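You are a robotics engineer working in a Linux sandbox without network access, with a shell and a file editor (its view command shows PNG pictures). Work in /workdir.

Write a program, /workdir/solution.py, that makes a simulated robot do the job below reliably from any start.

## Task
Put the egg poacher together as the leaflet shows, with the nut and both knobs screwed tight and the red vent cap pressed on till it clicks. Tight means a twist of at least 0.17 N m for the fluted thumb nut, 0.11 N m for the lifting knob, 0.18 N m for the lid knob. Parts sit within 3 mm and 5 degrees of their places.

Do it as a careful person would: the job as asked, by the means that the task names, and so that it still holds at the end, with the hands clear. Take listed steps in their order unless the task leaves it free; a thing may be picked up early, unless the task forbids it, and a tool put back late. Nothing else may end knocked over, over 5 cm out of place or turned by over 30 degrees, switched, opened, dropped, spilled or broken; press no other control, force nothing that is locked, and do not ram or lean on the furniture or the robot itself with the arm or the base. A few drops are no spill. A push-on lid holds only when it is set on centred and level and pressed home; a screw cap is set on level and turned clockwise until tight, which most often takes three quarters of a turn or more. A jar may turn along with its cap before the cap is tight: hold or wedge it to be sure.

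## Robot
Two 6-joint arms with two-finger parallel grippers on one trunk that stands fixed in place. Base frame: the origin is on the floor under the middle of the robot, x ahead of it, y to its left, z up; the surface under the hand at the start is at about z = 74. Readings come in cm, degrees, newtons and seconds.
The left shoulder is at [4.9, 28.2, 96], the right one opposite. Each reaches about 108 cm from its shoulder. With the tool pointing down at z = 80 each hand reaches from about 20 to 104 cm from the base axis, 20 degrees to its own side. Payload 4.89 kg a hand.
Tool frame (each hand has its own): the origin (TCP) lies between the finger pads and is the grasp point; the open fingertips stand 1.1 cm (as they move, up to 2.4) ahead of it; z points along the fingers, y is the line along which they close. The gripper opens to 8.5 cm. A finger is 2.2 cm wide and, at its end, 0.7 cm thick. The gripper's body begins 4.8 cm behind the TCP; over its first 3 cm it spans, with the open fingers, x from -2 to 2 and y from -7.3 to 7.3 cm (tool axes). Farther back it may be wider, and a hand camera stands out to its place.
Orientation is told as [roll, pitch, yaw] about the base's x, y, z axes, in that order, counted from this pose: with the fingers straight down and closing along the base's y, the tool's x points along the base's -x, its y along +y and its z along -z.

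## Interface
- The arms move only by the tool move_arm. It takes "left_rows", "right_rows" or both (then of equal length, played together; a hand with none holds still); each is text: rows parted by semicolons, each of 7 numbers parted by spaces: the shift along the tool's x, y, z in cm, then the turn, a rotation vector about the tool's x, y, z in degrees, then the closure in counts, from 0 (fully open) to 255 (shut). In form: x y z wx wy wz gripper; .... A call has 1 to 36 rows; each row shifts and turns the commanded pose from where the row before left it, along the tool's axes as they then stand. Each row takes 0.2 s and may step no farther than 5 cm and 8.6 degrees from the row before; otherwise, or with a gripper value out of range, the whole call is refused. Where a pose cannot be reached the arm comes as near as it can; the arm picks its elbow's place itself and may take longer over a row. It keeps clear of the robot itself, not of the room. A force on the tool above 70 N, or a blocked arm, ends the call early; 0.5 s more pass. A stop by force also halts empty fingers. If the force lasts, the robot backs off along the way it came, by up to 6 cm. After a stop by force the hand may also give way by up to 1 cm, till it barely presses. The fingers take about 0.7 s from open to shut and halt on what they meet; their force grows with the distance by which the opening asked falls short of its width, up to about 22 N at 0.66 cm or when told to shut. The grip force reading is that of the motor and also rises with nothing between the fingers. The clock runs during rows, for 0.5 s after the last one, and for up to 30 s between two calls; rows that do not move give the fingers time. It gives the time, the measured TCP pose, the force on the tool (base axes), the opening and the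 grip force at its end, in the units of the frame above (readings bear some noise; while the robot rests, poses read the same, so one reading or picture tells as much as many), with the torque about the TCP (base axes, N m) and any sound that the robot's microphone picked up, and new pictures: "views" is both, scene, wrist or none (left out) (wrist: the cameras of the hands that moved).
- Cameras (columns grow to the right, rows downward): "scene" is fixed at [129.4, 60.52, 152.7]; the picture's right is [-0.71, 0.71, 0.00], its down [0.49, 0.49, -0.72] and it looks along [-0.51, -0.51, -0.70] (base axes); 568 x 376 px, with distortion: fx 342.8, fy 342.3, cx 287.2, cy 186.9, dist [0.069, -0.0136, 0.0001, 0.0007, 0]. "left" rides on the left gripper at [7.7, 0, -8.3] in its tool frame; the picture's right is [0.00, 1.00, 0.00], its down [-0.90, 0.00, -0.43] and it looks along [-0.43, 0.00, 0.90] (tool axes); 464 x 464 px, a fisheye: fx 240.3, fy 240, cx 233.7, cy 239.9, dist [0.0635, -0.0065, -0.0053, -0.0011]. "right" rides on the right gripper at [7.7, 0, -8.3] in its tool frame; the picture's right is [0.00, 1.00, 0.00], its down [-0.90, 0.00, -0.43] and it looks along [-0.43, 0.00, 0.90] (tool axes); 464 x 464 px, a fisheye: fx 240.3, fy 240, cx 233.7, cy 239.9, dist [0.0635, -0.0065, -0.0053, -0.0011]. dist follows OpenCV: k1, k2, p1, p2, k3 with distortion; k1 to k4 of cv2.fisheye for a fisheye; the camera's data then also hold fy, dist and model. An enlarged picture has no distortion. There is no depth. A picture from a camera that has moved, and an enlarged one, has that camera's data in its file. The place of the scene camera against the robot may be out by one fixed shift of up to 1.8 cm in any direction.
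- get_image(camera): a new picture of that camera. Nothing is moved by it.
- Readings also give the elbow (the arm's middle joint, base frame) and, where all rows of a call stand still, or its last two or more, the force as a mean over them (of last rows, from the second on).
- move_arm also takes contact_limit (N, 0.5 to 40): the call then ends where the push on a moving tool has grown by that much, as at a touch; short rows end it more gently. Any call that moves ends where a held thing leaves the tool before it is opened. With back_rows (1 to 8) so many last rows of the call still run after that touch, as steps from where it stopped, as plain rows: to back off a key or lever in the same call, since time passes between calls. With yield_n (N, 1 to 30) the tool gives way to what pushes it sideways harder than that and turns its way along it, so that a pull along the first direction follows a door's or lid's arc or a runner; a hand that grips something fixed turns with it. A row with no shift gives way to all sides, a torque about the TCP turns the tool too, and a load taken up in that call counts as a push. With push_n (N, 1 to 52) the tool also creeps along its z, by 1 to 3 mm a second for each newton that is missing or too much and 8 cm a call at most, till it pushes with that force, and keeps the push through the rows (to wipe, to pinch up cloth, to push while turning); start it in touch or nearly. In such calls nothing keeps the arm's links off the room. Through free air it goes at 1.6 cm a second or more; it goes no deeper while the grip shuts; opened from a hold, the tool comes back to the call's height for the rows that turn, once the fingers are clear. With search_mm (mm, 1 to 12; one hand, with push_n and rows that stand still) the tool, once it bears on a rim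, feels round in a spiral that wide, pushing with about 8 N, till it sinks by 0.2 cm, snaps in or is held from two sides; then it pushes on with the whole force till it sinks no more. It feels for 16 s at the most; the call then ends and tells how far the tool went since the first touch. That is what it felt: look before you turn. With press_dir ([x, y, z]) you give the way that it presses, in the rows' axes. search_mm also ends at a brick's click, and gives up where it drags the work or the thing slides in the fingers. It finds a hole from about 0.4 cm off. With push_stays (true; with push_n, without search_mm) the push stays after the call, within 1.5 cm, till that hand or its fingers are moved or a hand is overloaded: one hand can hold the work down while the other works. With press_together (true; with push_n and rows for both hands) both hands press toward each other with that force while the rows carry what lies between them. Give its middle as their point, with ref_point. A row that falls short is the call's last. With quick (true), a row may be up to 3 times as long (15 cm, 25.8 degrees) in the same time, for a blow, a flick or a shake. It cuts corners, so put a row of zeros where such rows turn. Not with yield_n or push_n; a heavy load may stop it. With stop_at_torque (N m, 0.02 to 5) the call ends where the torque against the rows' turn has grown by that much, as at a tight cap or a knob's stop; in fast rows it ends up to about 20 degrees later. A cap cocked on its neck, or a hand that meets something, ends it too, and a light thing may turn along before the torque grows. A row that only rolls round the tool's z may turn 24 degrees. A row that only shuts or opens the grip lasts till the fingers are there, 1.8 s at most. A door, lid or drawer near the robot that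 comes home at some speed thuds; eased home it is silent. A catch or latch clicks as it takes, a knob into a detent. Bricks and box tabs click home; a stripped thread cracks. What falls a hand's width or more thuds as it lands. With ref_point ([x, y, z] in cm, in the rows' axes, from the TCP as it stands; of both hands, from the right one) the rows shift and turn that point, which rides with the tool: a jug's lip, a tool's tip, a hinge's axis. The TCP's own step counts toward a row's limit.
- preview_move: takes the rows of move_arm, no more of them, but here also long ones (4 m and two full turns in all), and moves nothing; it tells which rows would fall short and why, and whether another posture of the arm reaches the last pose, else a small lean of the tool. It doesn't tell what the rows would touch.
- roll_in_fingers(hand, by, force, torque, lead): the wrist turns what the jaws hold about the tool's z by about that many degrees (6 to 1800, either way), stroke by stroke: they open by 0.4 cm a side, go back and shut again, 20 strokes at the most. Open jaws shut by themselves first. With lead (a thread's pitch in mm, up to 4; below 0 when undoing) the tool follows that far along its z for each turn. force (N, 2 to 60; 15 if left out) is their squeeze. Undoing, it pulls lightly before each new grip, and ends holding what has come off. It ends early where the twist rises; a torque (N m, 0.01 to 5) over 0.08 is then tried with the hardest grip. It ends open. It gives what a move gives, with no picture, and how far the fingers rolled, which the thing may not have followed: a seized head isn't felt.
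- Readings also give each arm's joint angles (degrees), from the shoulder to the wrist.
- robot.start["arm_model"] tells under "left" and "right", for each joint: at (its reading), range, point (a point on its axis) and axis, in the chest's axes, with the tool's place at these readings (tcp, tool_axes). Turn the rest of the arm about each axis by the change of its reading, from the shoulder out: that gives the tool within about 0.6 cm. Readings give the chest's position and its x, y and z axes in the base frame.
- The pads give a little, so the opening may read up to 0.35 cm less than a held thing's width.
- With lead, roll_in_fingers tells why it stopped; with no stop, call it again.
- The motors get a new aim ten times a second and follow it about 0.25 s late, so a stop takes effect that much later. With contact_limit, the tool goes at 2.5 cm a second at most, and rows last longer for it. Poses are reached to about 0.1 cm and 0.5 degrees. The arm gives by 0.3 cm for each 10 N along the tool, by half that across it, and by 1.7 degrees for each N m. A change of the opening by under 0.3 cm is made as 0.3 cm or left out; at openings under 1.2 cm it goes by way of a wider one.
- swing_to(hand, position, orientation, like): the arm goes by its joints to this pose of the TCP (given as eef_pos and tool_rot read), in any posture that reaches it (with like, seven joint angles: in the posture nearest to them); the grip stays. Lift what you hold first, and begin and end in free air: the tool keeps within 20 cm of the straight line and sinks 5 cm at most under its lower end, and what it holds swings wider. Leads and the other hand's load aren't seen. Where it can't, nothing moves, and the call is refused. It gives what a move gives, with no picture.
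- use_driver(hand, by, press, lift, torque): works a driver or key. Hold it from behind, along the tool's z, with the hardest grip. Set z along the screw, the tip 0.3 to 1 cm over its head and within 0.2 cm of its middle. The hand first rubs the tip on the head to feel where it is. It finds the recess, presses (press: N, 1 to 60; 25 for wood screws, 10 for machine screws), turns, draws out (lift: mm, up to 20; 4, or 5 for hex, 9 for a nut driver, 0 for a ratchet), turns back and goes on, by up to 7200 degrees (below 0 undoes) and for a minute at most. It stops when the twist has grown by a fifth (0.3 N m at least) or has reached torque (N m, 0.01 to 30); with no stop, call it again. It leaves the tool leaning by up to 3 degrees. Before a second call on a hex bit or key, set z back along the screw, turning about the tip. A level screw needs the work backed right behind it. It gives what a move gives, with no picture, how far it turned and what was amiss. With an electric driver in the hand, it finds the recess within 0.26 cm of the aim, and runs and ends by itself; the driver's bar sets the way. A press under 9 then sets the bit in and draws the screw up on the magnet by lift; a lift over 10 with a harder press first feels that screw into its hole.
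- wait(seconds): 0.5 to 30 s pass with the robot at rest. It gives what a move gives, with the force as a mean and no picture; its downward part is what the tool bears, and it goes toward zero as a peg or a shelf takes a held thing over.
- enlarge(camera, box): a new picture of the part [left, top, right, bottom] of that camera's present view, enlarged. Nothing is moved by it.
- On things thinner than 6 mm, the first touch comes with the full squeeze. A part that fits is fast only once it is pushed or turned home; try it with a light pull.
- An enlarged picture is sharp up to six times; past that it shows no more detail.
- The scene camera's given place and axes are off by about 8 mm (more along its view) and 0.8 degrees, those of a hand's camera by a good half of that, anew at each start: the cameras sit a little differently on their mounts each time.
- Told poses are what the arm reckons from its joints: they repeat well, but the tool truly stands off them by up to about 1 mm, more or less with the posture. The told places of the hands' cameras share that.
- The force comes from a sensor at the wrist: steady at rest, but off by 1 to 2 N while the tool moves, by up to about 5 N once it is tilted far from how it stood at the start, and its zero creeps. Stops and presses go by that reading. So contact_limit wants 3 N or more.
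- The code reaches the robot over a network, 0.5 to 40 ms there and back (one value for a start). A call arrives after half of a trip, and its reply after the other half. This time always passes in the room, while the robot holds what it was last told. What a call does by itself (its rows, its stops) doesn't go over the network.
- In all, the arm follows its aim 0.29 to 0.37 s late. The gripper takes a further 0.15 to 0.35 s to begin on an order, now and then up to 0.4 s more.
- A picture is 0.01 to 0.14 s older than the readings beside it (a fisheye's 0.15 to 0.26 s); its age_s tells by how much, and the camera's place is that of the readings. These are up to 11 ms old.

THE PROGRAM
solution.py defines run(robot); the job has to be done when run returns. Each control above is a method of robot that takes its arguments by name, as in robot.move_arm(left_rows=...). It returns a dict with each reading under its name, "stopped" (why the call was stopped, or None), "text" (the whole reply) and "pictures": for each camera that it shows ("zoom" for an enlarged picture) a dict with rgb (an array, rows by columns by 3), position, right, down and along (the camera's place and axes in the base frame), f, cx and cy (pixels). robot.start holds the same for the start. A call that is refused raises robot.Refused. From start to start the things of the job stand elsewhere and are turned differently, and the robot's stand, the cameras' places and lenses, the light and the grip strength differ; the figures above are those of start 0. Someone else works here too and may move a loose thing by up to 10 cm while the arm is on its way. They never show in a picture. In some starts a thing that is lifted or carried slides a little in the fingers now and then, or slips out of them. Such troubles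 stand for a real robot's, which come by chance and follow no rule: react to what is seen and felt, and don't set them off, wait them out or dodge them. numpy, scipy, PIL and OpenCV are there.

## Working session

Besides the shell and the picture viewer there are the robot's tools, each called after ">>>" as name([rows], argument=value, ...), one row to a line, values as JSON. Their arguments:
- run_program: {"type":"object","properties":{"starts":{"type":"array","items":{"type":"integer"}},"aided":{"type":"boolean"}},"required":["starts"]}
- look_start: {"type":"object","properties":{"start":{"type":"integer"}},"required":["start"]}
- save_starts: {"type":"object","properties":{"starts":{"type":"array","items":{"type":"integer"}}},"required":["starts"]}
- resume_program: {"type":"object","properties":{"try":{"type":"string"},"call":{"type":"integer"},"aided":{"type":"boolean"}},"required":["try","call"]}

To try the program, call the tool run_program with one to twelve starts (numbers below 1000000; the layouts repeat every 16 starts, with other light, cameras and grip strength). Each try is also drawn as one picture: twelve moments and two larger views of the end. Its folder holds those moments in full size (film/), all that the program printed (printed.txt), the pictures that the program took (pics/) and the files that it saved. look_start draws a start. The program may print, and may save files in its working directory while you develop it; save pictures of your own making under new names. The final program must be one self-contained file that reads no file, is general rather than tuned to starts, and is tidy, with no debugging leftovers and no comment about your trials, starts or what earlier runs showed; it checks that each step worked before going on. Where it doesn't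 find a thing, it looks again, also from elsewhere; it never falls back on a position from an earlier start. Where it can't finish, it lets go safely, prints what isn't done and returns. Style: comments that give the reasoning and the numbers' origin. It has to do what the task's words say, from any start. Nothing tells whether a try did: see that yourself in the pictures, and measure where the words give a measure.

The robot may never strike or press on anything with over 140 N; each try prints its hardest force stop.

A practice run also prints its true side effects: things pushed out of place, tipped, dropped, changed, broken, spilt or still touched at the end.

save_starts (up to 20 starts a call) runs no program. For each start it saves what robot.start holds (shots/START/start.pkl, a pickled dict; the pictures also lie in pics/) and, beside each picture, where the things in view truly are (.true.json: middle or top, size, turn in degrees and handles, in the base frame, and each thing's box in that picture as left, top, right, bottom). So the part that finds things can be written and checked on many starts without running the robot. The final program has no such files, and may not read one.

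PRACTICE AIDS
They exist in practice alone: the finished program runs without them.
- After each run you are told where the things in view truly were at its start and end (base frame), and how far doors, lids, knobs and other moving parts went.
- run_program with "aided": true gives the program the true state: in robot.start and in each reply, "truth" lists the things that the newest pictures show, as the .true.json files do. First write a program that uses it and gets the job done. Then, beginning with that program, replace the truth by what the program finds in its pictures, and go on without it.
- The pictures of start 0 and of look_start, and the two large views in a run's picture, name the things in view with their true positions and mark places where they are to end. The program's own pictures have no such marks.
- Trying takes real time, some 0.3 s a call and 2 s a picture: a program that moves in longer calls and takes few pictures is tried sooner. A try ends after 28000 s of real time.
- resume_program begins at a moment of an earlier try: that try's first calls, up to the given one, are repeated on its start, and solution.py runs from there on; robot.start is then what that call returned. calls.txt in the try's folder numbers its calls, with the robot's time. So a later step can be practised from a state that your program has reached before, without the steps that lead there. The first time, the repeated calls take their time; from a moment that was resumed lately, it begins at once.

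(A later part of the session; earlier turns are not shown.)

```bash
cd /workdir && cat src/00_head.py src/10_geom.py src/20_shape.py src/25_parts.py
```

```text
import copy
import itertools
import math
from collections import namedtuple
from functools import cached_property, lru_cache

import cv2
import numpy as np
from scipy.spatial import ConvexHull
from scipy.spatial.transform import Rotation


# ----------------------------------------------------------------------------
# Poses: 4x4 matrices in the base frame; lengths in cm, angles in degrees
# ----------------------------------------------------------------------------

# The tool's axes at roll = pitch = yaw = 0, as the interface defines them.
TOOL_DOWN = np.diag([-1.0, 1.0, -1.0, 1.0])


def shift(x=0.0, y=0.0, z=0.0):
    T = np.eye(4)
    T[:3, 3] = x, y, z
    return T


def turn(x=0.0, y=0.0, z=0.0):
    """The pose that turns by this rotation vector."""
    T = np.eye(4)
    T[:3, :3] = cv2.Rodrigues(np.radians([x, y, z]))[0]
    return T


def level(x, y, z, yaw=0.0):
    """An upright pose."""
    c, s = math.cos(math.radians(yaw)), math.sin(math.radians(yaw))
    return np.array([[c, -s, 0, x], [s, c, 0, y], [0, 0, 1, z], [0, 0, 0, 1.0]])


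def tool_pose(point, yaw, lean=0.0):
    """Fingers down; with lean they point that far toward the heading yaw."""
    return level(*point, yaw) @ turn(y=-lean) @ TOOL_DOWN


def inv(T):
    out = np.eye(4)
    out[:3, :3] = T[:3, :3].T
    out[:3, 3] = -T[:3, :3].T @ T[:3, 3]
    return out


def apply(T, points):
    return np.asarray(points, float) @ T[:3, :3].T + T[:3, 3]


def nudge(six):
    """The pose of a small shift and rotation vector."""
    return shift(*six[:3]) @ turn(*six[3:])


def six_of(T):
    return np.r_[T[:3, 3], Rotation.from_matrix(T[:3, :3]).as_rotvec(degrees=True)]


def wrap(angle, period=360.0):
    return (angle + period / 2) % period - period / 2


def yaw_of(T):
    """The heading of a part or tool, from its y axis, which a lean leaves alone."""
    return math.degrees(math.atan2(-T[0, 1], T[1, 1]))


def tilt_of(T):
    return math.degrees(math.acos(min(1.0, T[2, 2])))


def gap(A, B):
    """How far apart two poses are: (cm, degrees)."""
    d = six_of(inv(A) @ B)
    return np.linalg.norm(d[:3]), np.linalg.norm(d[3:])


def flat_gap(A, B):
    return math.hypot(A[0, 3] - B[0, 3], A[1, 3] - B[1, 3])


# ----------------------------------------------------------------------------
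# Shapes: unions of convex solids, plus crisp lines such as the rims of holes
# ----------------------------------------------------------------------------

def ring(radius, z, x=0.0, y=0.0, n=48):
    a = np.arange(n) * 2 * np.pi / n
    return np.c_[x + radius * np.cos(a), y + radius * np.sin(a), np.full(n, float(z))]


def lathe(profile, x=0.0, y=0.0, n=48):
    """The corners of a turned solid, from its (radius, height) pairs."""
    return np.vstack([ring(r, z, x, y, n) for r, z in profile])


def rod(radius, z0, z1, x=0.0, y=0.0, n=48):
    return lathe([(radius, z0), (radius, z1)], x, y, n)


def rounded(radius, z0, z1, fillet, below=0.0):
    """The profile of a rod whose upper and lower edges are rounded."""
    a = np.radians([0, 22.5, 45, 67.5, 90])
    top = zip(radius - fillet * (1 - np.cos(a)), z1 - fillet * (1 - np.sin(a)))
    foot = zip(radius - below * (1 - np.cos(a)), z0 + below * (1 - np.sin(a)))
    return [*(foot if below else [(radius, z0)]), *top]


def prism(outline, z0, z1):
    return np.array([(x, y, z) for z in (z0, z1) for x, y in outline], float)


def block(x0, x1, y0, y1, z0, z1):
    return prism([(x0, y0), (x1, y0), (x1, y1), (x0, y1)], z0, z1)


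def stud(radius, z0, z1, x=0.0):
    """A pin or a threaded stud, with its chamfer."""
    return lathe([(radius, z0), (radius, z1 - 0.12), (radius - 0.11, z1)], x, n=24)


def padded(points, profile):
    """A polygon with round corners: the profile turned about each of its points."""
    return np.vstack([lathe(profile, x, y, n=24) for x, y, *_ in points])


class Solid:
    """A convex solid: its faces' planes, and the two faces beside each edge.
    windows are level discs (x, y, z, radius) through which one sees past it."""

    def __init__(self, corners, windows=()):
        self.corners, self.windows = corners, windows
        self.middle = corners.mean(0)
        self.radius = np.linalg.norm(corners - self.middle, axis=1).max()
        hull = ConvexHull(corners)
        faces, (a, k) = hull.equations, np.nonzero(hull.neighbors >= 0)
        b = hull.neighbors[a, k]
        bend = np.einsum("ij,ij->i", faces[a, :3], faces[b, :3])
        keep = (a < b) & (bend < 0.99999)
        a, b, k = a[keep], b[keep], k[keep]
        self.ends = np.c_[hull.simplices[a, (k + 1) % 3], hull.simplices[a, (k + 2) % 3]]
        self.sides = faces[a], faces[b]
        self.crisp = bend[keep] < 0.5          # bent by over 60 degrees
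        self.planes = np.unique(faces.round(5), axis=0)

    def edges(self, eye):
        """The outline as seen from eye, and the crisp edges that face it."""
        a, b = (side[:, :3] @ eye + side[:, 3] > 0 for side in self.sides)
        return self.ends[(a != b) | (self.crisp & a)]

    def hides(self, points, eye, swell=-0.02):
        """Which lines of sight pass through the solid, grown by swell."""
        rays = eye - points
        miss = np.linalg.norm(np.cross(rays, self.middle - points), axis=1) / np.linalg.norm(rays, axis=1)
        hidden = miss < self.radius + 0.3
        for x, y, z, radius in self.windows:
            through = points + rays * ((z - points[:, 2]) / rays[:, 2])[:, None]
            hidden &= np.hypot(through[:, 0] - x, through[:, 1] - y) > radius - swell
        at_point = points[hidden] @ self.planes[:, :3].T + self.planes[:, 3] - swell
        slope = rays[hidden] @ self.planes[:, :3].T
        cross = -at_point / np.where(abs(slope) < 1e-9, 1e-9, slope)
        enter = np.where(slope <= -1e-9, cross, 0).max(1)
        leave = np.where(slope > -1e-9, cross, 1).min(1)
        hidden[hidden] = np.maximum(enter, 0) < np.minimum(leave, 1)
        return hidden


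class Shape:
    """What a camera sees of a part. Edges below floor are left out, since
    shadows and the table's reflection blur them."""

    def __init__(self, solids, lines=(), floor=0.05):
        self.solids = [s if isinstance(s, Solid) else Solid(s) for s in solids]
        self.floor = floor
        pieces = [s.corners for s in self.solids] + list(lines)
        self.corners = np.vstack(pieces)
        self.first = np.cumsum([0] + [len(p) for p in pieces])
        loops = [np.arange(a, b) for a, b in zip(self.first[len(solids):], self.first[len(solids) + 1:])]
        self.lines = [np.c_[i, np.roll(i, -1)] for i in loops]
        low, high = self.corners.min(0), self.corners.max(0)
        self.middle, self.radius = (low + high) / 2, max(high - low) / 2

    def edge_points(self, eye, spacing):
        """Points on the edges that face eye, and the edges' directions."""
        ends = np.vstack([s.edges(eye) + i for s, i in zip(self.solids, self.first)] + self.lines)
        a, b = self.corners[ends[:, 0]], self.corners[ends[:, 1]]
        length = np.linalg.norm(b - a, axis=1)
        total = np.cumsum(length)
        at = np.arange(spacing / 2, total[-1], spacing)
        k = np.searchsorted(total, at)
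        along = (b - a)[k] / length[k, None]
        points = b[k] - along * (total[k] - at)[:, None]
        return points[points[:, 2] > self.floor], along[points[:, 2] > self.floor]

    def unhidden(self, points, eye):
        seen = np.ones(len(points), bool)
        for solid in self.solids:
            seen[seen] = ~solid.hides(points[seen], eye)
        return seen


def tube(r0, r1, z0, z1, x=0.0):
    """A round obstacle: (is round, middle, middle radius, half sizes)."""
    return np.array([1, x, 0, (z0 + z1) / 2, (r0 + r1) / 2 if r0 else 0, (r1 - r0) / 2 if r0 else r1, 99, (z1 - z0) / 2]), 0


def box(x0, x1, half_width, z0, z1, yaw=0.0):
    """A square obstacle, told like a round one; yaw turns it about the part's axis."""
    return np.array([0, (x0 + x1) / 2, 0, (z0 + z1) / 2, 0, (x1 - x0) / 2, half_width, (z1 - z0) / 2]), yaw


def distance_to(body, pose, points):
    """The signed distance of each point from the obstacles that make up a body."""
    best = np.inf
    for (is_round, x, y, z, radius, *half), yaw in body:
        p = apply(inv(pose @ level(0, 0, 0, yaw)), points) - (x, y, z)
        if is_round:
            p[..., 0] = np.hypot(p[..., 0], p[..., 1]) - radius
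        out = abs(p) - half
        best = np.minimum(best, np.linalg.norm(np.maximum(out, 0), axis=-1) + np.minimum(out.max(-1), 0))
    return best


# ----------------------------------------------------------------------------
# The parts. Sizes are measured from enlarged pictures. Each part's origin lies
# on its axis at its foot; the handle's is the hole at its inner end.
# ----------------------------------------------------------------------------

FULL_OPENING = 8.52


def tip_ahead(opening):
    """How far the fingertips stand ahead of the TCP: they swing on a 5.75 cm
    link, from the stated 1.1 cm when open to 2.4 cm when shut."""
    return math.sqrt(5.75 ** 2 - (opening / 2 - 0.56) ** 2) - 3.3


# hold is the tool's pose in the part's frame; fits says that the part can be
# put in its place with this grip, and not only be moved about the table.
Grip = namedtuple("Grip", "hold width opening lean fits")
LEANS = (0, 12, -12, 22, -22, 30, -30, 37, -37, 44, -44, 50)


def grip_at(tip, heading, lean, width, fits, play=1.6, roll=0.0):
    """The grip whose fingertips' middle lies at tip."""
    hold = level(*tip, heading) @ turn(y=-lean) @ turn(x=roll) @ TOOL_DOWN @ shift(z=-tip_ahead(width))
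    return Grip(hold, width, min(width + play, FULL_OPENING), max(abs(lean), 2 * abs(roll)), fits)


def pinch(floor, width, headings, fit_lean, x=0.0, roll=0.0):
    """Grips on an upright piece at x, with the fingertips no lower than floor.
    Leaning fingers reach farther; their lowest corner then stays near the
    piece's axis, so that the pads still cover it."""
    grips = []
    for heading, lean in itertools.product(headings, LEANS):
        a, way = math.radians(lean), math.radians(heading)
        ahead = np.sign(lean) * (1.1 * math.cos(a) - 1.1 + 0.6 * min(1, abs(lean) / 25))
        rise = 1.1 * abs(math.sin(a)) + (width / 2 + 1.5) * abs(math.sin(math.radians(roll)))
        tip = x + ahead * math.cos(way), ahead * math.sin(way), floor + rise
        grips.append(grip_at(tip, heading, lean, width, abs(lean) <= fit_lean, roll=roll))
    return grips


def tab_grips():
    """A cup goes into the pan held by the two narrow edges of its tab: between
    tab and pan wall there is no room for a finger. The pads end 0.25 cm outside
    the tab, and can lean only away from the wall."""
    grips = []
    for lean in (0, 12, 22):
        a = math.radians(lean)
        tip = 3.55 + 0.3 * math.tan(a) - 1.1 * math.cos(a), 0, 3.2 + 1.3 * math.tan(a) - 1.1 * math.sin(a)
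        grips += [grip_at(tip, heading, way * lean, 1.8, True, play=1.0) for heading, way in ((0, 1), (180, -1))]
    return grips


class Kind:
    """shape is what a camera sees, body what the arms must keep clear of.
    The part looks alike after a turn by period (0: after any turn)."""

    def __init__(self, name, shape, body, period, grips=()):
        self.name, self.shape, self.body, self.period, self.grips = name, shape, body, period, grips

    @cached_property
    def marks(self):
        """What shows how the part is turned: the pieces off its axis, if it has any."""
        solids = [s for s in self.shape.solids if math.hypot(*s.middle[:2]) > 1]
        return Shape(solids, floor=self.shape.floor) if solids else self.shape

    @cached_property
    def balls(self):
        """Points that fill the part, each with its depth under the surface."""
        step = max(0.7, self.shape.radius / 6)
        low, high = self.shape.corners.min(0), self.shape.corners.max(0)
        axes = [np.linspace(a, b, math.ceil((b - a) / step) + 1) for a, b in zip(low, high)]
        points = np.stack(np.meshgrid(*axes), -1).reshape(-1, 3)
        depth = -distance_to(self.body, np.eye(4), points)
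        return np.c_[points, np.maximum(depth, 0)][depth > -0.4 * step]


ALL_ROUND = range(0, 360, 15)
FLATS = np.arange(22.5, 360, 45)        # a grip across an eight-sided piece turns it to these headings
ARMS = (90, 210, 330)                   # the trivet's arms, from the handle (leaflet, step 4)
HOLES = (45, 135, 225, 315)             # the plate's holes (steps 5 and 7)
VENT = -90                              # the lid's vent (the view from above)
HOLE_RING = 5.2
HOLE_DISCS = [(*level(0, 0, 0, a)[:2, 0] * HOLE_RING, 0.3, 3.05) for a in HOLES]
HANDLE_OUTLINE = [(-1.08, -1.1), (13, -1.39), (16.68, -0.97), (16.68, 0.97), (13, 1.39), (-1.08, 1.1)]

PAN = Kind(
    "pan",
    Shape([Solid(rod(9.4, 0, 7, n=96), [(0, 0, 7, 9.18)]), block(9.4, 15.2, -1.37, 1.37, 4.15, 4.6),
           stud(0.3, 4.6, 6.1, 11.1), stud(0.29, 4.6, 7.0, 13.6)], [ring(9.18, 7, n=96)], floor=4.2),
    [tube(9.2, 9.6, 0, 7), tube(0, 9.4, 0, 0.3), box(9.4, 15.2, 1.4, 2, 4.6), tube(0, 0.3, 4, 6.1, 11.1),
     tube(0, 0.3, 4, 7, 13.6)], 360)
HANDLE = Kind(
    "handle",
    Shape([prism(HANDLE_OUTLINE, 0, 1.55)], [ring(r, 1.55, x, n=24) for r, x in ((0.32, 0), (0.32, 2.5), (0.38, 15.15))]),
    [box(-1.1, 16.7, 1.4, 0, 1.6)], 360,
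    pinch(0.25, 2.5, (0, 180), 30, x=6.0)
    + [g for x, width in ((1.0, 2.3), (6.0, 2.5), (11.5, 2.75)) for roll in (0, 8, -8, 15, -15)
       for g in pinch(0.25 - abs(roll) / 100, width, (0, 180), -1, x, roll) if roll or x != 6])
NUT = Kind(
    "nut",
    Shape([padded(ring(0.85, 0, n=8), rounded(0.42, 1.35, 2.52, 0.2)), rod(0.8, 0, 1.35)]),
    [tube(0, 1.27, 0, 2.5)], 45, pinch(0.8, 2.45, FLATS, 0))
TRIVET = Kind(
    "trivet",
    Shape([apply(turn(z=a), block(0, 9, -0.56, 0.56, 0, 0.38)) for a in ARMS]
          + [lathe([(1.42, 0), (1.42, 0.45), (0.9, 0.72)]), rod(0.9, 0.72, 3.2), stud(0.395, 3.2, 5.8)]),
    [box(0, 9, 0.6, 0, 0.4, a) for a in ARMS] + [tube(0, 0.9, 0, 3.2), tube(0, 0.4, 0, 5.8)], 120,
    pinch(1.1, 1.8, ALL_ROUND, 22))
PLATE = Kind(
    "plate",
    Shape([Solid(rod(8.85, 0, 0.3, n=96), HOLE_DISCS), rod(1.1, 0.3, 1.82)],
          [ring(0.41, 1.82, n=24)] + [ring(r, z, x, y) for x, y, z, r in HOLE_DISCS]),
    [tube(0, 8.85, 0, 0.3), tube(0, 1.1, 0, 1.8)], 90, pinch(0.5, 2.05, FLATS, 22))
LIFTING_KNOB = Kind(
    "lifting knob",
    Shape([padded(ring(0.8, 0, n=6), rounded(0.545, 1.4, 2.52, 0.3)), rod(0.9, 0, 1.4)]),
    [tube(0, 1.35, 0, 2.5)], 60, pinch(0.8, 2.5, range(0, 360, 60), 0))
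CUP = Kind(
    "cup",
    Shape([rod(3.4, 2.6, 2.9), padded([(x, y) for x in (3.05, 3.15) for y in (-0.74, 0.74)], rounded(0.15, 2.9, 4.8, 0.14))],
          [ring(2.7, 2.9)]),
    [tube(0, 2.4, 0, 1.3), tube(0, 3.0, 1.3, 2.6), tube(0, 3.4, 2.6, 2.9), box(2.9, 3.3, 0.9, 2.9, 4.8)], 360,
    tab_grips() + pinch(1.5, 6.8, [a for a in ALL_ROUND if abs(wrap(a, 180)) <= 45], -1)
    + pinch(3.2, 0.4, (90, 270), -1, x=3.1))
LID = Kind(
    "lid",
    Shape([Solid(rod(9.8, 0.72, 1.06, n=96), [(0, 0, 1.06, 8.7)]), rod(1.29, 3.2, 4.82), stud(0.39, 4.82, 6.9),
           rod(0.9, 2.1, 3.02, 6.0), stud(0.4, 3.02, 4.1, 6.0)], [ring(8.7, 1.06, n=96)]),
    [tube(0, 9.8, 0, 1.1), tube(0, 7, 0, 2.3), tube(0, 4, 0, 3.1), tube(0, 1.3, 0, 4.8), tube(0, 0.4, 0, 6.9),
     tube(0, 0.9, 0, 3, 6.0), tube(0, 0.4, 0, 4.1, 6.0)], 360, pinch(3.45, 2.6, ALL_ROUND, 30))
GUARD = Kind(
    "finger guard",
    Shape([rod(2.79, 0, 0.4), rod(1.1, 0.4, 1.2)], [ring(0.44, 1.2, n=24)]),
    [tube(0, 2.8, 0, 0.4), tube(0, 1.1, 0, 1.2)], 0, pinch(0.55, 2.2, ALL_ROUND, 22))
LID_KNOB = Kind(
    "lid knob",
    Shape([lathe(rounded(1.99, 1.55, 2.98, 0.33, 0.38)), rod(1.04, 0, 1.55)]),
    [tube(0, 2, 1.5, 3), tube(0, 1.05, 0, 1.5)], 0, pinch(1.0, 4.0, ALL_ROUND, 0))
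CAP = Kind(
    "vent cap",
    Shape([lathe(rounded(0.895, 0, 1.68, 0.2))]),
    [tube(0, 0.9, 0, 1.7)], 0, pinch(0.4, 1.8, ALL_ROUND, 12))
# The leaflet's origin is the middle of its lower edge; it faces along x and leans back by 30 degrees.
BOARD = shift(z=0.5) @ turn(y=-30)
LEAFLET = Kind(
    "leaflet",
    Shape([apply(BOARD, block(-0.1, 0, -21, 21, 0, 29.7))]),
    [box(-19.3, 0.2, 21, 0, 0.6)], 360)


class Part:
    def __init__(self, kind, pose):
        self.kind, self.pose = kind, pose
        self.base = None             # the part that it sits on, once it is in its place
        self.riders = []             # the parts that sit on it

    @property
    def loose(self):
        return self.base is None and self.kind not in (PAN, LEAFLET)

    def move(self, pose):
        for rider in self.riders:
            rider.move(pose @ inv(self.pose) @ rider.pose)
        self.pose = pose

    def covers(self, point):
        """Whether the part stands on this spot of the table."""
        return self.distance(np.array([(*point[:2], self.pose[2, 3] + z) for z in (0.15, 1.0)])).min() < 0.3

    def distance(self, points):
        near = distance_to(self.kind.body, self.pose, points)
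        if self.kind is LEAFLET:
            near = np.minimum(near, distance_to([box(-0.6, 0.1, 21, 0, 30)], self.pose @ BOARD, points))
        return near

    @property
    def middle(self):
        return apply(self.pose, self.kind.shape.middle)


COUNTS = {PAN: 1, LID: 1, PLATE: 1, TRIVET: 1, HANDLE: 1, CUP: 4, GUARD: 1, LID_KNOB: 1, NUT: 1, LIFTING_KNOB: 1, CAP: 1}
# Until the table has been seen, the arms keep out of a block as high as the leaflet.
UNSEEN = Kind("unseen", Shape([block(22, 130, -90, 90, 0, 27)]), [box(22, 130, 90, 0, 27)], 0)
```

```bash
cd /workdir && cat build.py; cat src/30_view.py src/35_find.py
```

```text
import sys,glob
s=''.join(open(f).read() for f in sorted(glob.glob('/workdir/src/[0-9]*.py'))).rstrip()+'\n'
for f in sys.argv[1:]: s+=open('/workdir/dev/'+f+'.py').read()
open('/workdir/solution.py','w').write(s)
compile(s,'solution.py','exec')
# ----------------------------------------------------------------------------
# Pictures, and fitting a shape's edges to them
# ----------------------------------------------------------------------------

def sample(image, uv):
    """The image's values at these pixels; uv is rows x columns x 2."""
    return cv2.remap(image, uv.astype(np.float32), None, cv2.INTER_LINEAR, borderMode=cv2.BORDER_REPLICATE)


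# An edge counts fully from this step in tone over two pixels; grain stays under half of it.
EDGE = 0.12


def edge_field(tones, blur):
    """Each pixel's edge as a vector at twice the angle of its normal, so that
    it does not matter which side is the brighter. It is 1 long on the crest
    of any clear edge, however strong, and falls off beside it."""
    tones = cv2.GaussianBlur(tones, (0, 0), blur)
    du, dv = (cv2.Sobel(tones, -1, k, 1 - k, scale=blur / 8) for k in (1, 0))
    field = cv2.merge([(du * du - dv * dv).sum(2), 2 * (du * dv).sum(2)])
    power = np.hypot(field[..., 0], field[..., 1]) + 1e-9
    crest = cv2.dilate(power, np.ones((2 * math.ceil(1.5 * blur) + 1,) * 2, np.uint8))
    return field * (np.tanh(crest * (2 / EDGE) ** 2) / np.sqrt(power * crest))[..., None]


def doubled(normals):
    u, v = normals.T
    return np.c_[u * u - v * v, 2 * u * v]


class View:
    """A picture with its camera. mount corrects the told place of the camera;
    blinds are (solid, pose) pairs that stand in front of it."""

    def __init__(self, picture, mount=np.eye(4), blinds=()):
        self.lens = {k: v for k, v in picture.items() if k != "rgb"}
        self.rgb = picture["rgb"]
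        self.told = shift(*picture["position"])
        u, _, vt = np.linalg.svd(np.c_[picture["right"], picture["down"], picture["along"]])
        self.told[:3, :3] = u @ vt
        self.pose = self.told @ mount
        self.blinds = list(blinds)

    def pixels(self, points, pose=None):
        x, y, z = np.moveaxis(apply(inv(self.pose if pose is None else pose), points), -1, 0)
        lens = self.lens
        k = lens.get("dist")
        if lens.get("model") == "fisheye":
            r = np.hypot(x, y) + 1e-9
            angle = np.minimum(np.arctan2(r, z), 1.4)
            scale = angle * np.polyval([*k[::-1], 1], angle ** 2) / r
            a, b = x * scale, y * scale
        else:
            a, b = x / np.maximum(z, 1e-3), y / np.maximum(z, 1e-3)
            if k is not None:
                r2 = np.minimum(a * a + b * b, 2.0)
                scale = np.polyval([k[4], k[1], k[0], 1], r2)
                a, b = (a * scale + 2 * k[2] * a * b + k[3] * (r2 + 2 * a * a),
                        b * scale + 2 * k[3] * a * b + k[2] * (r2 + 2 * b * b))
        return np.stack([lens["cx"] + lens["f"] * a, lens["cy"] + lens.get("fy", lens["f"]) * b], -1)

    def inside(self, uv, border=4):
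        h, w = self.rgb.shape[:2]
        ok = (uv.min(-1) > border) & (uv[..., 0] < w - 1 - border) & (uv[..., 1] < h - 1 - border)
        if self.lens.get("model") == "fisheye":      # its corners are black
            ok &= np.hypot(uv[..., 0] - self.lens["cx"], uv[..., 1] - self.lens["cy"]) < 0.55 * w
        return ok

    def unhidden(self, points):
        seen = np.ones(len(points), bool)
        for solid, pose in self.blinds:
            back = inv(pose)
            seen[seen] = ~solid.hides(apply(back, points[seen]), apply(back, self.pose[:3, 3]), 0.12)
        return seen

    def pixel_size(self, point):
        return np.linalg.norm(point - self.pose[:3, 3]) / self.lens["f"]

    @cached_property
    def tones(self):
        """Brightness, redness and yellowness as logarithms, so that neither
        exposure nor colour cast changes an edge's strength. The two colours
        count more, because wood grain and shadows are mostly brightness."""
        r, g, b = cv2.split(np.log(cv2.GaussianBlur(self.rgb.astype(np.float32), (0, 0), 0.7) + 25))
        return cv2.merge([(r + g + b) / 3, 1.5 * (r - g), 1.0 * (g - b)])

    def outline(self, shape, pose, count):
        """Up to count visible edge points of a part: in its own frame, as
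        pixels, and the normals there."""
        eye = apply(inv(pose), self.pose[:3, 3])
        size = self.pixel_size(apply(pose, shape.middle))
        points, along = shape.edge_points(eye, min(2 * size, shape.radius / 12))
        keep = np.nonzero(self.inside(self.pixels(apply(pose, points))))[0]
        keep = keep[::len(keep) // (3 * count) + 1]
        keep = keep[shape.unhidden(points[keep], eye)]
        keep = keep[self.unhidden(apply(pose, points[keep]))]
        keep = keep[::len(keep) // count + 1]
        points, along = points[keep], along[keep]
        uv = self.pixels(apply(pose, points))
        way = self.pixels(apply(pose, points + 0.01 * along)) - uv
        length = np.linalg.norm(way, axis=1)
        seen = length > 0.003 / size      # not seen end-on
        return points[seen], uv[seen], way[seen, ::-1] * [1, -1] / length[seen, None]

    def edges_near(self, uv, normals, reach):
        """Per point: how far along its normal the best edge lies, and its strength."""
        steps = np.arange(-reach - 1.5, reach + 1.6, 0.5)
        line = uv[:, None] + steps[None, :, None] * normals[:, None]
        beside = normals[:, None, ::-1] * [1, -1]
        tones = sum(sample(self.tones, line + k * beside) for k in (-2, -1, 0, 1, 2)) / 5
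        step = np.linalg.norm(tones[:, 4:] - tones[:, :-4], axis=2)
        mid, before, after = step[:, 1:-1], step[:, :-2], step[:, 2:]
        at = steps[3:-3]
        merit = np.sqrt(mid) * np.exp(-0.5 * (at / (0.7 * reach)) ** 2) * ((mid >= before) & (mid > after))
        i, k = np.arange(len(uv)), merit.argmax(1)
        a, b, c = before[i, k], mid[i, k], after[i, k]
        offset = at[k] + 0.25 * np.clip((a - c) / np.minimum(a - 2 * b + c, -1e-6), -1, 1)
        return offset, b * (merit[i, k] > 0)


# How far each of a pose's six numbers may stray (one sigma) when a part is fitted.
ON_TABLE = np.array([2, 2, 0.02, 0.02, 0.02, 10])
ANY_HEIGHT = np.array([2, 2, 1, 0.02, 0.02, 10])
ANY_POSE = np.array([1, 1, 1, 5, 5, 10])


def search(shape, views, poses, span, grain, count=160):
    """Slides each pose by up to span cm over the level plane, in steps of
    grain; gives the pose whose outline best meets the pictures' edges."""
    axis = np.arange(-math.ceil(span / grain), math.ceil(span / grain) + 1) * grain
    moves = np.array([(x, y, 0) for x in axis for y in axis if math.hypot(x, y) <= span + grain / 2])
    scores = np.zeros((len(poses), len(moves)))
    for view in views:
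        field = edge_field(view.tones, max(1.0, 0.7 * grain / view.pixel_size(apply(poses[0], shape.middle))))
        for k, pose in enumerate(poses):
            points, _, normals = view.outline(shape, pose, count)
            if len(points):
                moved = view.pixels(apply(pose, points)[None] + moves[:, None])
                met = np.maximum((sample(field, moved) * doubled(normals)).sum(2), 0) - 0.1
                scores[k] += (met * view.inside(moved)).sum(1) / max(len(points), count / 2)
    k, move = np.unravel_index(scores.argmax(), scores.shape)
    return shift(*moves[move]) @ poses[k]


def edge_terms(shape, view, pose, reach, count=500):
    """One picture's share in a fit: how far each edge lies from the outline
    (pixels), its weight, and how that changes with the part's and with the
    camera's pose."""
    points, uv, normals = view.outline(shape, pose, count)
    if len(points) < 8:
        return np.zeros(0), np.zeros(0), np.zeros((0, 6)), np.zeros((0, 6))
    offset, strength = view.edges_near(uv, normals, reach)
    placed, probes = apply(pose, points), [nudge(d) for d in np.eye(6) * 0.01]
    by_part = [((view.pixels(apply(pose @ d, points)) - uv) * normals).sum(1) / 0.01 for d in probes]
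    by_camera = [((view.pixels(placed, view.pose @ d) - uv) * normals).sum(1) / 0.01 for d in probes]
    return offset, np.clip(2 * strength / EDGE - 0.6, 0, 1), np.array(by_part).T, np.array(by_camera).T


def robust_step(offset, weight, slopes, reach, sigma, strayed):
    """A Gauss-Newton step that ignores stray edges and keeps near the prior."""
    step = np.zeros(len(sigma))
    for leeway in (0.8, 0.5, 0.3, 0.25, 0.25):
        # Neighbouring points share their errors, so each counts as 1.5 px uncertain.
        w = weight / (1 + ((offset - slopes @ step) / (leeway * reach)) ** 2) ** 2 / 1.5 ** 2
        normal = slopes.T @ (slopes * w[:, None]) + np.diag(1 / sigma ** 2)
        step = np.linalg.solve(normal, slopes.T @ (w * offset) - strayed / sigma ** 2)
    return step


def fit(shape, views, pose, sigma=ON_TABLE, reaches=(8, 5, 3.5, 2.5, 2.5)):
    """Refines a pose; also gives the share of the outline that lies on edges."""
    first = pose
    for reach in reaches:
        offset, weight, slopes, _ = map(np.concatenate, zip(*(edge_terms(shape, v, pose, reach) for v in views)))
        if len(offset) < 20:
            return first, 0.0
        step = robust_step(offset, weight, slopes, reach, sigma, six_of(inv(first) @ pose))
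        pose = pose @ nudge(step)
    return pose, float(np.mean(weight * (abs(offset - slopes @ step) < 1.3)))


def near_and_far(view, pose):
    """The pose moved along the line of sight by as much as a camera may be
    out along its view before it is calibrated."""
    way = pose[:3, 3] - view.pose[:3, 3]
    return [shift(*(way * far / np.linalg.norm(way))) @ pose for far in (0, -0.8, 0.8, -1.6, 1.6, -2.4, 2.4)]


def fit_mount(shape, views, pose):
    """Finds the camera's error on its mount from several views of one part
    that stood still. Gives the mount, the part's pose and the share on edges."""
    # The stated errors of a hand camera, which are larger along its view.
    sigma = np.r_[ANY_HEIGHT, 0.5, 0.5, 1.5, 0.6, 0.6, 0.6]
    # Each view is first fitted alone, since the error moves it by many pixels.
    own = [fit(shape, [v], search(shape, [v], near_and_far(v, pose), 2.0, 0.1), ANY_POSE * 0.5) for v in views]
    seen = [inv(v.pose) @ p for v, (p, _) in zip(views, own)]
    first, mount = pose, np.eye(4)
    for _ in range(4):
        rows = []
        for view, local in zip(views, seen):
            trial = copy.copy(view)
            trial.pose = view.told @ mount
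            points, uv, normals = view.outline(shape, view.pose @ local, 200)
            now = trial.pixels(apply(pose, points))
            moved = [trial.pixels(apply(pose @ nudge(d), points)) for d in np.eye(6) * 0.01]
            moved += [trial.pixels(apply(pose, points), trial.pose @ nudge(d)) for d in np.eye(6) * 0.01]
            rows.append((((uv - now) * normals).sum(1), np.array([((m - now) * normals).sum(1) / 0.01 for m in moved]).T))
        offset, slopes = map(np.concatenate, zip(*rows))
        step = robust_step(offset, np.ones(len(offset)), slopes, 200, sigma, np.r_[six_of(inv(first) @ pose), six_of(mount)])
        pose, mount = pose @ nudge(step[:6]), mount @ nudge(step[6:])
    shares = []
    for reach in (7, 5, 4, 3):
        for view in views:
            view.pose = view.told @ mount
        offset, weight, a, b = map(np.concatenate, zip(*(edge_terms(shape, v, pose, reach) for v in views)))
        step = robust_step(offset, weight, np.c_[a, b], reach, sigma, np.r_[six_of(inv(first) @ pose), six_of(mount)])
        pose, mount = pose @ nudge(step[:6]), mount @ nudge(step[6:])
    for view in views:
        view.pose = view.told @ mount
    return mount, pose, float(np.mean(weight * (abs(offset) < 1.5)))


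# ----------------------------------------------------------------------------
# Finding parts: first by colour and size from above, then by their edges
# ----------------------------------------------------------------------------

# Redness and yellowness against those of the wooden table, as View.tones measures them.
HUES = {"table": (0, 0), "grey": (-0.31, -0.12), "yellow": (-0.12, 0.37), "blue": (-0.74, -0.45), "red": (0.82, -0.09)}
HUE_OF = {CUP: "yellow", LIFTING_KNOB: "blue", CAP: "red"}
CELL = 0.3               # cm; the side of a square of the map from above
WIDEST_LOOK = 48         # degrees from straight down; farther out the parts' sides hide their tops

Sighting = namedtuple("Sighting", "score kind pose")


def about_middle(kind, angle):
    """The turn of a part on the spot: about its axis, or the handle's middle."""
    x = kind.shape.middle[0] if kind is HANDLE else 0
    return level(x, 0, 0, angle) @ shift(-x)


@lru_cache(maxsize=None)
def stencils(kind):
    """A part's widest level from above: its height, and for each turn that
    matters the turn, the cells that the part covers and a band around them."""
    top = kind.shape.solids[0].corners[:, 2].max()
    solids = [s for s in kind.shape.solids if abs(s.corners[:, 2].max() - top) < 0.1]
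    half = math.ceil((kind.shape.radius + 2) / CELL)
    angles = {HANDLE: range(0, 180, 6), TRIVET: range(0, 120, 6), PLATE: range(0, 90, 10)}.get(kind, [0])
    result = []
    for angle in angles:
        pose = shift(-kind.shape.middle[0] * (kind is HANDLE)) @ about_middle(kind, angle)
        cover = np.zeros((2 * half + 1,) * 2, np.uint8)
        for solid in solids:
            corners = np.rint(apply(pose, solid.corners)[:, :2] / CELL * 0.97).astype(np.int32) + half
            cv2.fillConvexPoly(cover, cv2.convexHull(corners), 1)
        for x, y, _, radius in HOLE_DISCS * (kind is PLATE):
            cv2.circle(cover, np.rint(apply(pose, (x, y, 0))[:2] / CELL).astype(int) + half, round(radius / CELL), 0, -1)
        away = cv2.distanceTransform(1 - cover, cv2.DIST_L2, 3) * CELL
        band = (away > 0.5) & (away < 1.4)
        result.append((pose, (cover / cover.sum()).astype(np.float32), (band / band.sum()).astype(np.float32)))
    return top, result


class HueMap:
    """A picture's colours, sorted into the known hues and redrawn from above."""

    def __init__(self, view, table):
        self.view, self.table = view, table
        self.free = np.ones(view.rgb.shape[:2], np.float32)
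        for solid, pose in view.blinds:
            corners = view.pixels(apply(pose, solid.corners)).astype(np.int32)
            cv2.fillConvexPoly(self.free, cv2.convexHull(corners), 0)
        reach = (view.pose[2, 3] - table) * math.tan(math.radians(WIDEST_LOOK))
        self.xs, self.ys = (np.arange(c - reach, c + reach, CELL) for c in view.pose[:2, 3])
        colours, valid = self.colours(0)
        # The table is the reddest of the large things in view.
        colours = colours[valid]
        self.wood = np.median(colours[colours[:, 0] > np.percentile(colours[:, 0], 35)], 0)

    def colours(self, height):
        points = np.stack([*np.meshgrid(self.xs, self.ys), np.full((len(self.ys), len(self.xs)), self.table + height)], -1)
        uv = self.view.pixels(points)
        return sample(self.view.tones, uv)[..., 1:], self.view.inside(uv) & (sample(self.free, uv) > 0.9)

    def hues(self, height):
        """For each hue, the cells of the level at this height that show it."""
        colours, valid = self.colours(height)
        nearest = np.argmin([np.linalg.norm(colours - self.wood - hue, axis=2) for hue in HUES.values()], 0)
        return {name: ((nearest == k) & valid).astype(np.float32) for k, name in enumerate(HUES)}

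    def sightings(self, kind, count):
        """The likeliest places of a part: its own hue, with table all round it."""
        height, turns = stencils(kind)
        hues = self.hues(height)
        scores = np.array([cv2.filter2D(hues[HUE_OF.get(kind, "grey")], -1, cover, borderType=cv2.BORDER_CONSTANT)
                           * cv2.filter2D(hues["table"], -1, band, borderType=cv2.BORDER_CONSTANT) for _, cover, band in turns])
        best, found = scores.max(0), []
        for _ in range(count):
            row, col = np.unravel_index(best.argmax(), best.shape)
            pose = shift(self.xs[col], self.ys[row], self.table) @ turns[scores[:, row, col].argmax()][0]
            found.append(Sighting(float(best[row, col]), kind, pose))
            cv2.circle(best, (int(col), int(row)), round(1.5 * kind.shape.radius / CELL), 0, -1)
        return found


def locate(kind, views, pose, span, sweep=0.0, sigma=ON_TABLE):
    """Fits a part that lies within span cm and sweep degrees of pose."""
    shape = kind.shape
    grain = max(span / 14, shape.radius / 45)
    # Long or three-armed things meet no edge until their turn is nearly right.
    turns = np.arange(-12, 13, 3) if sweep and kind in (HANDLE, TRIVET, PLATE) else [0]
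    pose = search(shape, views, [pose @ about_middle(kind, a) for a in turns], span, grain)
    pose, share = fit(shape, views, pose, sigma)
    if not (sweep and kind.period):
        return pose, share
    if kind is HANDLE:      # only its holes tell its two ends apart
        turned = [pose @ about_middle(kind, 180)] * (sweep >= 180)
    else:
        half = min(sweep, kind.period / 2)
        sectors = np.array_split(np.linspace(-half, half, math.ceil(half) + 1), math.ceil(half / 20))
        turned = [search(kind.marks, views, [pose @ turn(z=a) for a in sector], shape.radius / 70, shape.radius / 70, 80)
                  for sector in sectors]
    fits = [(pose, share)] + [fit(shape, views, p, sigma) for p in turned]
    return max(fits, key=lambda result: result[1] + fit(kind.marks, views, result[0], sigma / 100, [2.5])[1])


def identify(kind, view, pose):
    """Fits a sighting in a picture whose camera may be uncalibrated."""
    pose = search(kind.shape, [view], near_and_far(view, pose), 1.5, max(0.1, kind.shape.radius / 45), 80)
    return locate(kind, [view], pose, 0.8, 180, ANY_HEIGHT)


def find_leaflet(views, table):
    """The leaflet stands between the arms and faces away from the robot."""
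    poses = [level(x, y, table, yaw) for x in range(30, 85, 12) for y in range(-24, 37, 12) for yaw in (-6, 0, 6)]
    pose = search(LEAFLET.shape, views, poses, 9, 1.0, 60)
    return search(LEAFLET.shape, views, [pose @ turn(z=a) for a in range(-6, 7)], 2, 0.4)
```

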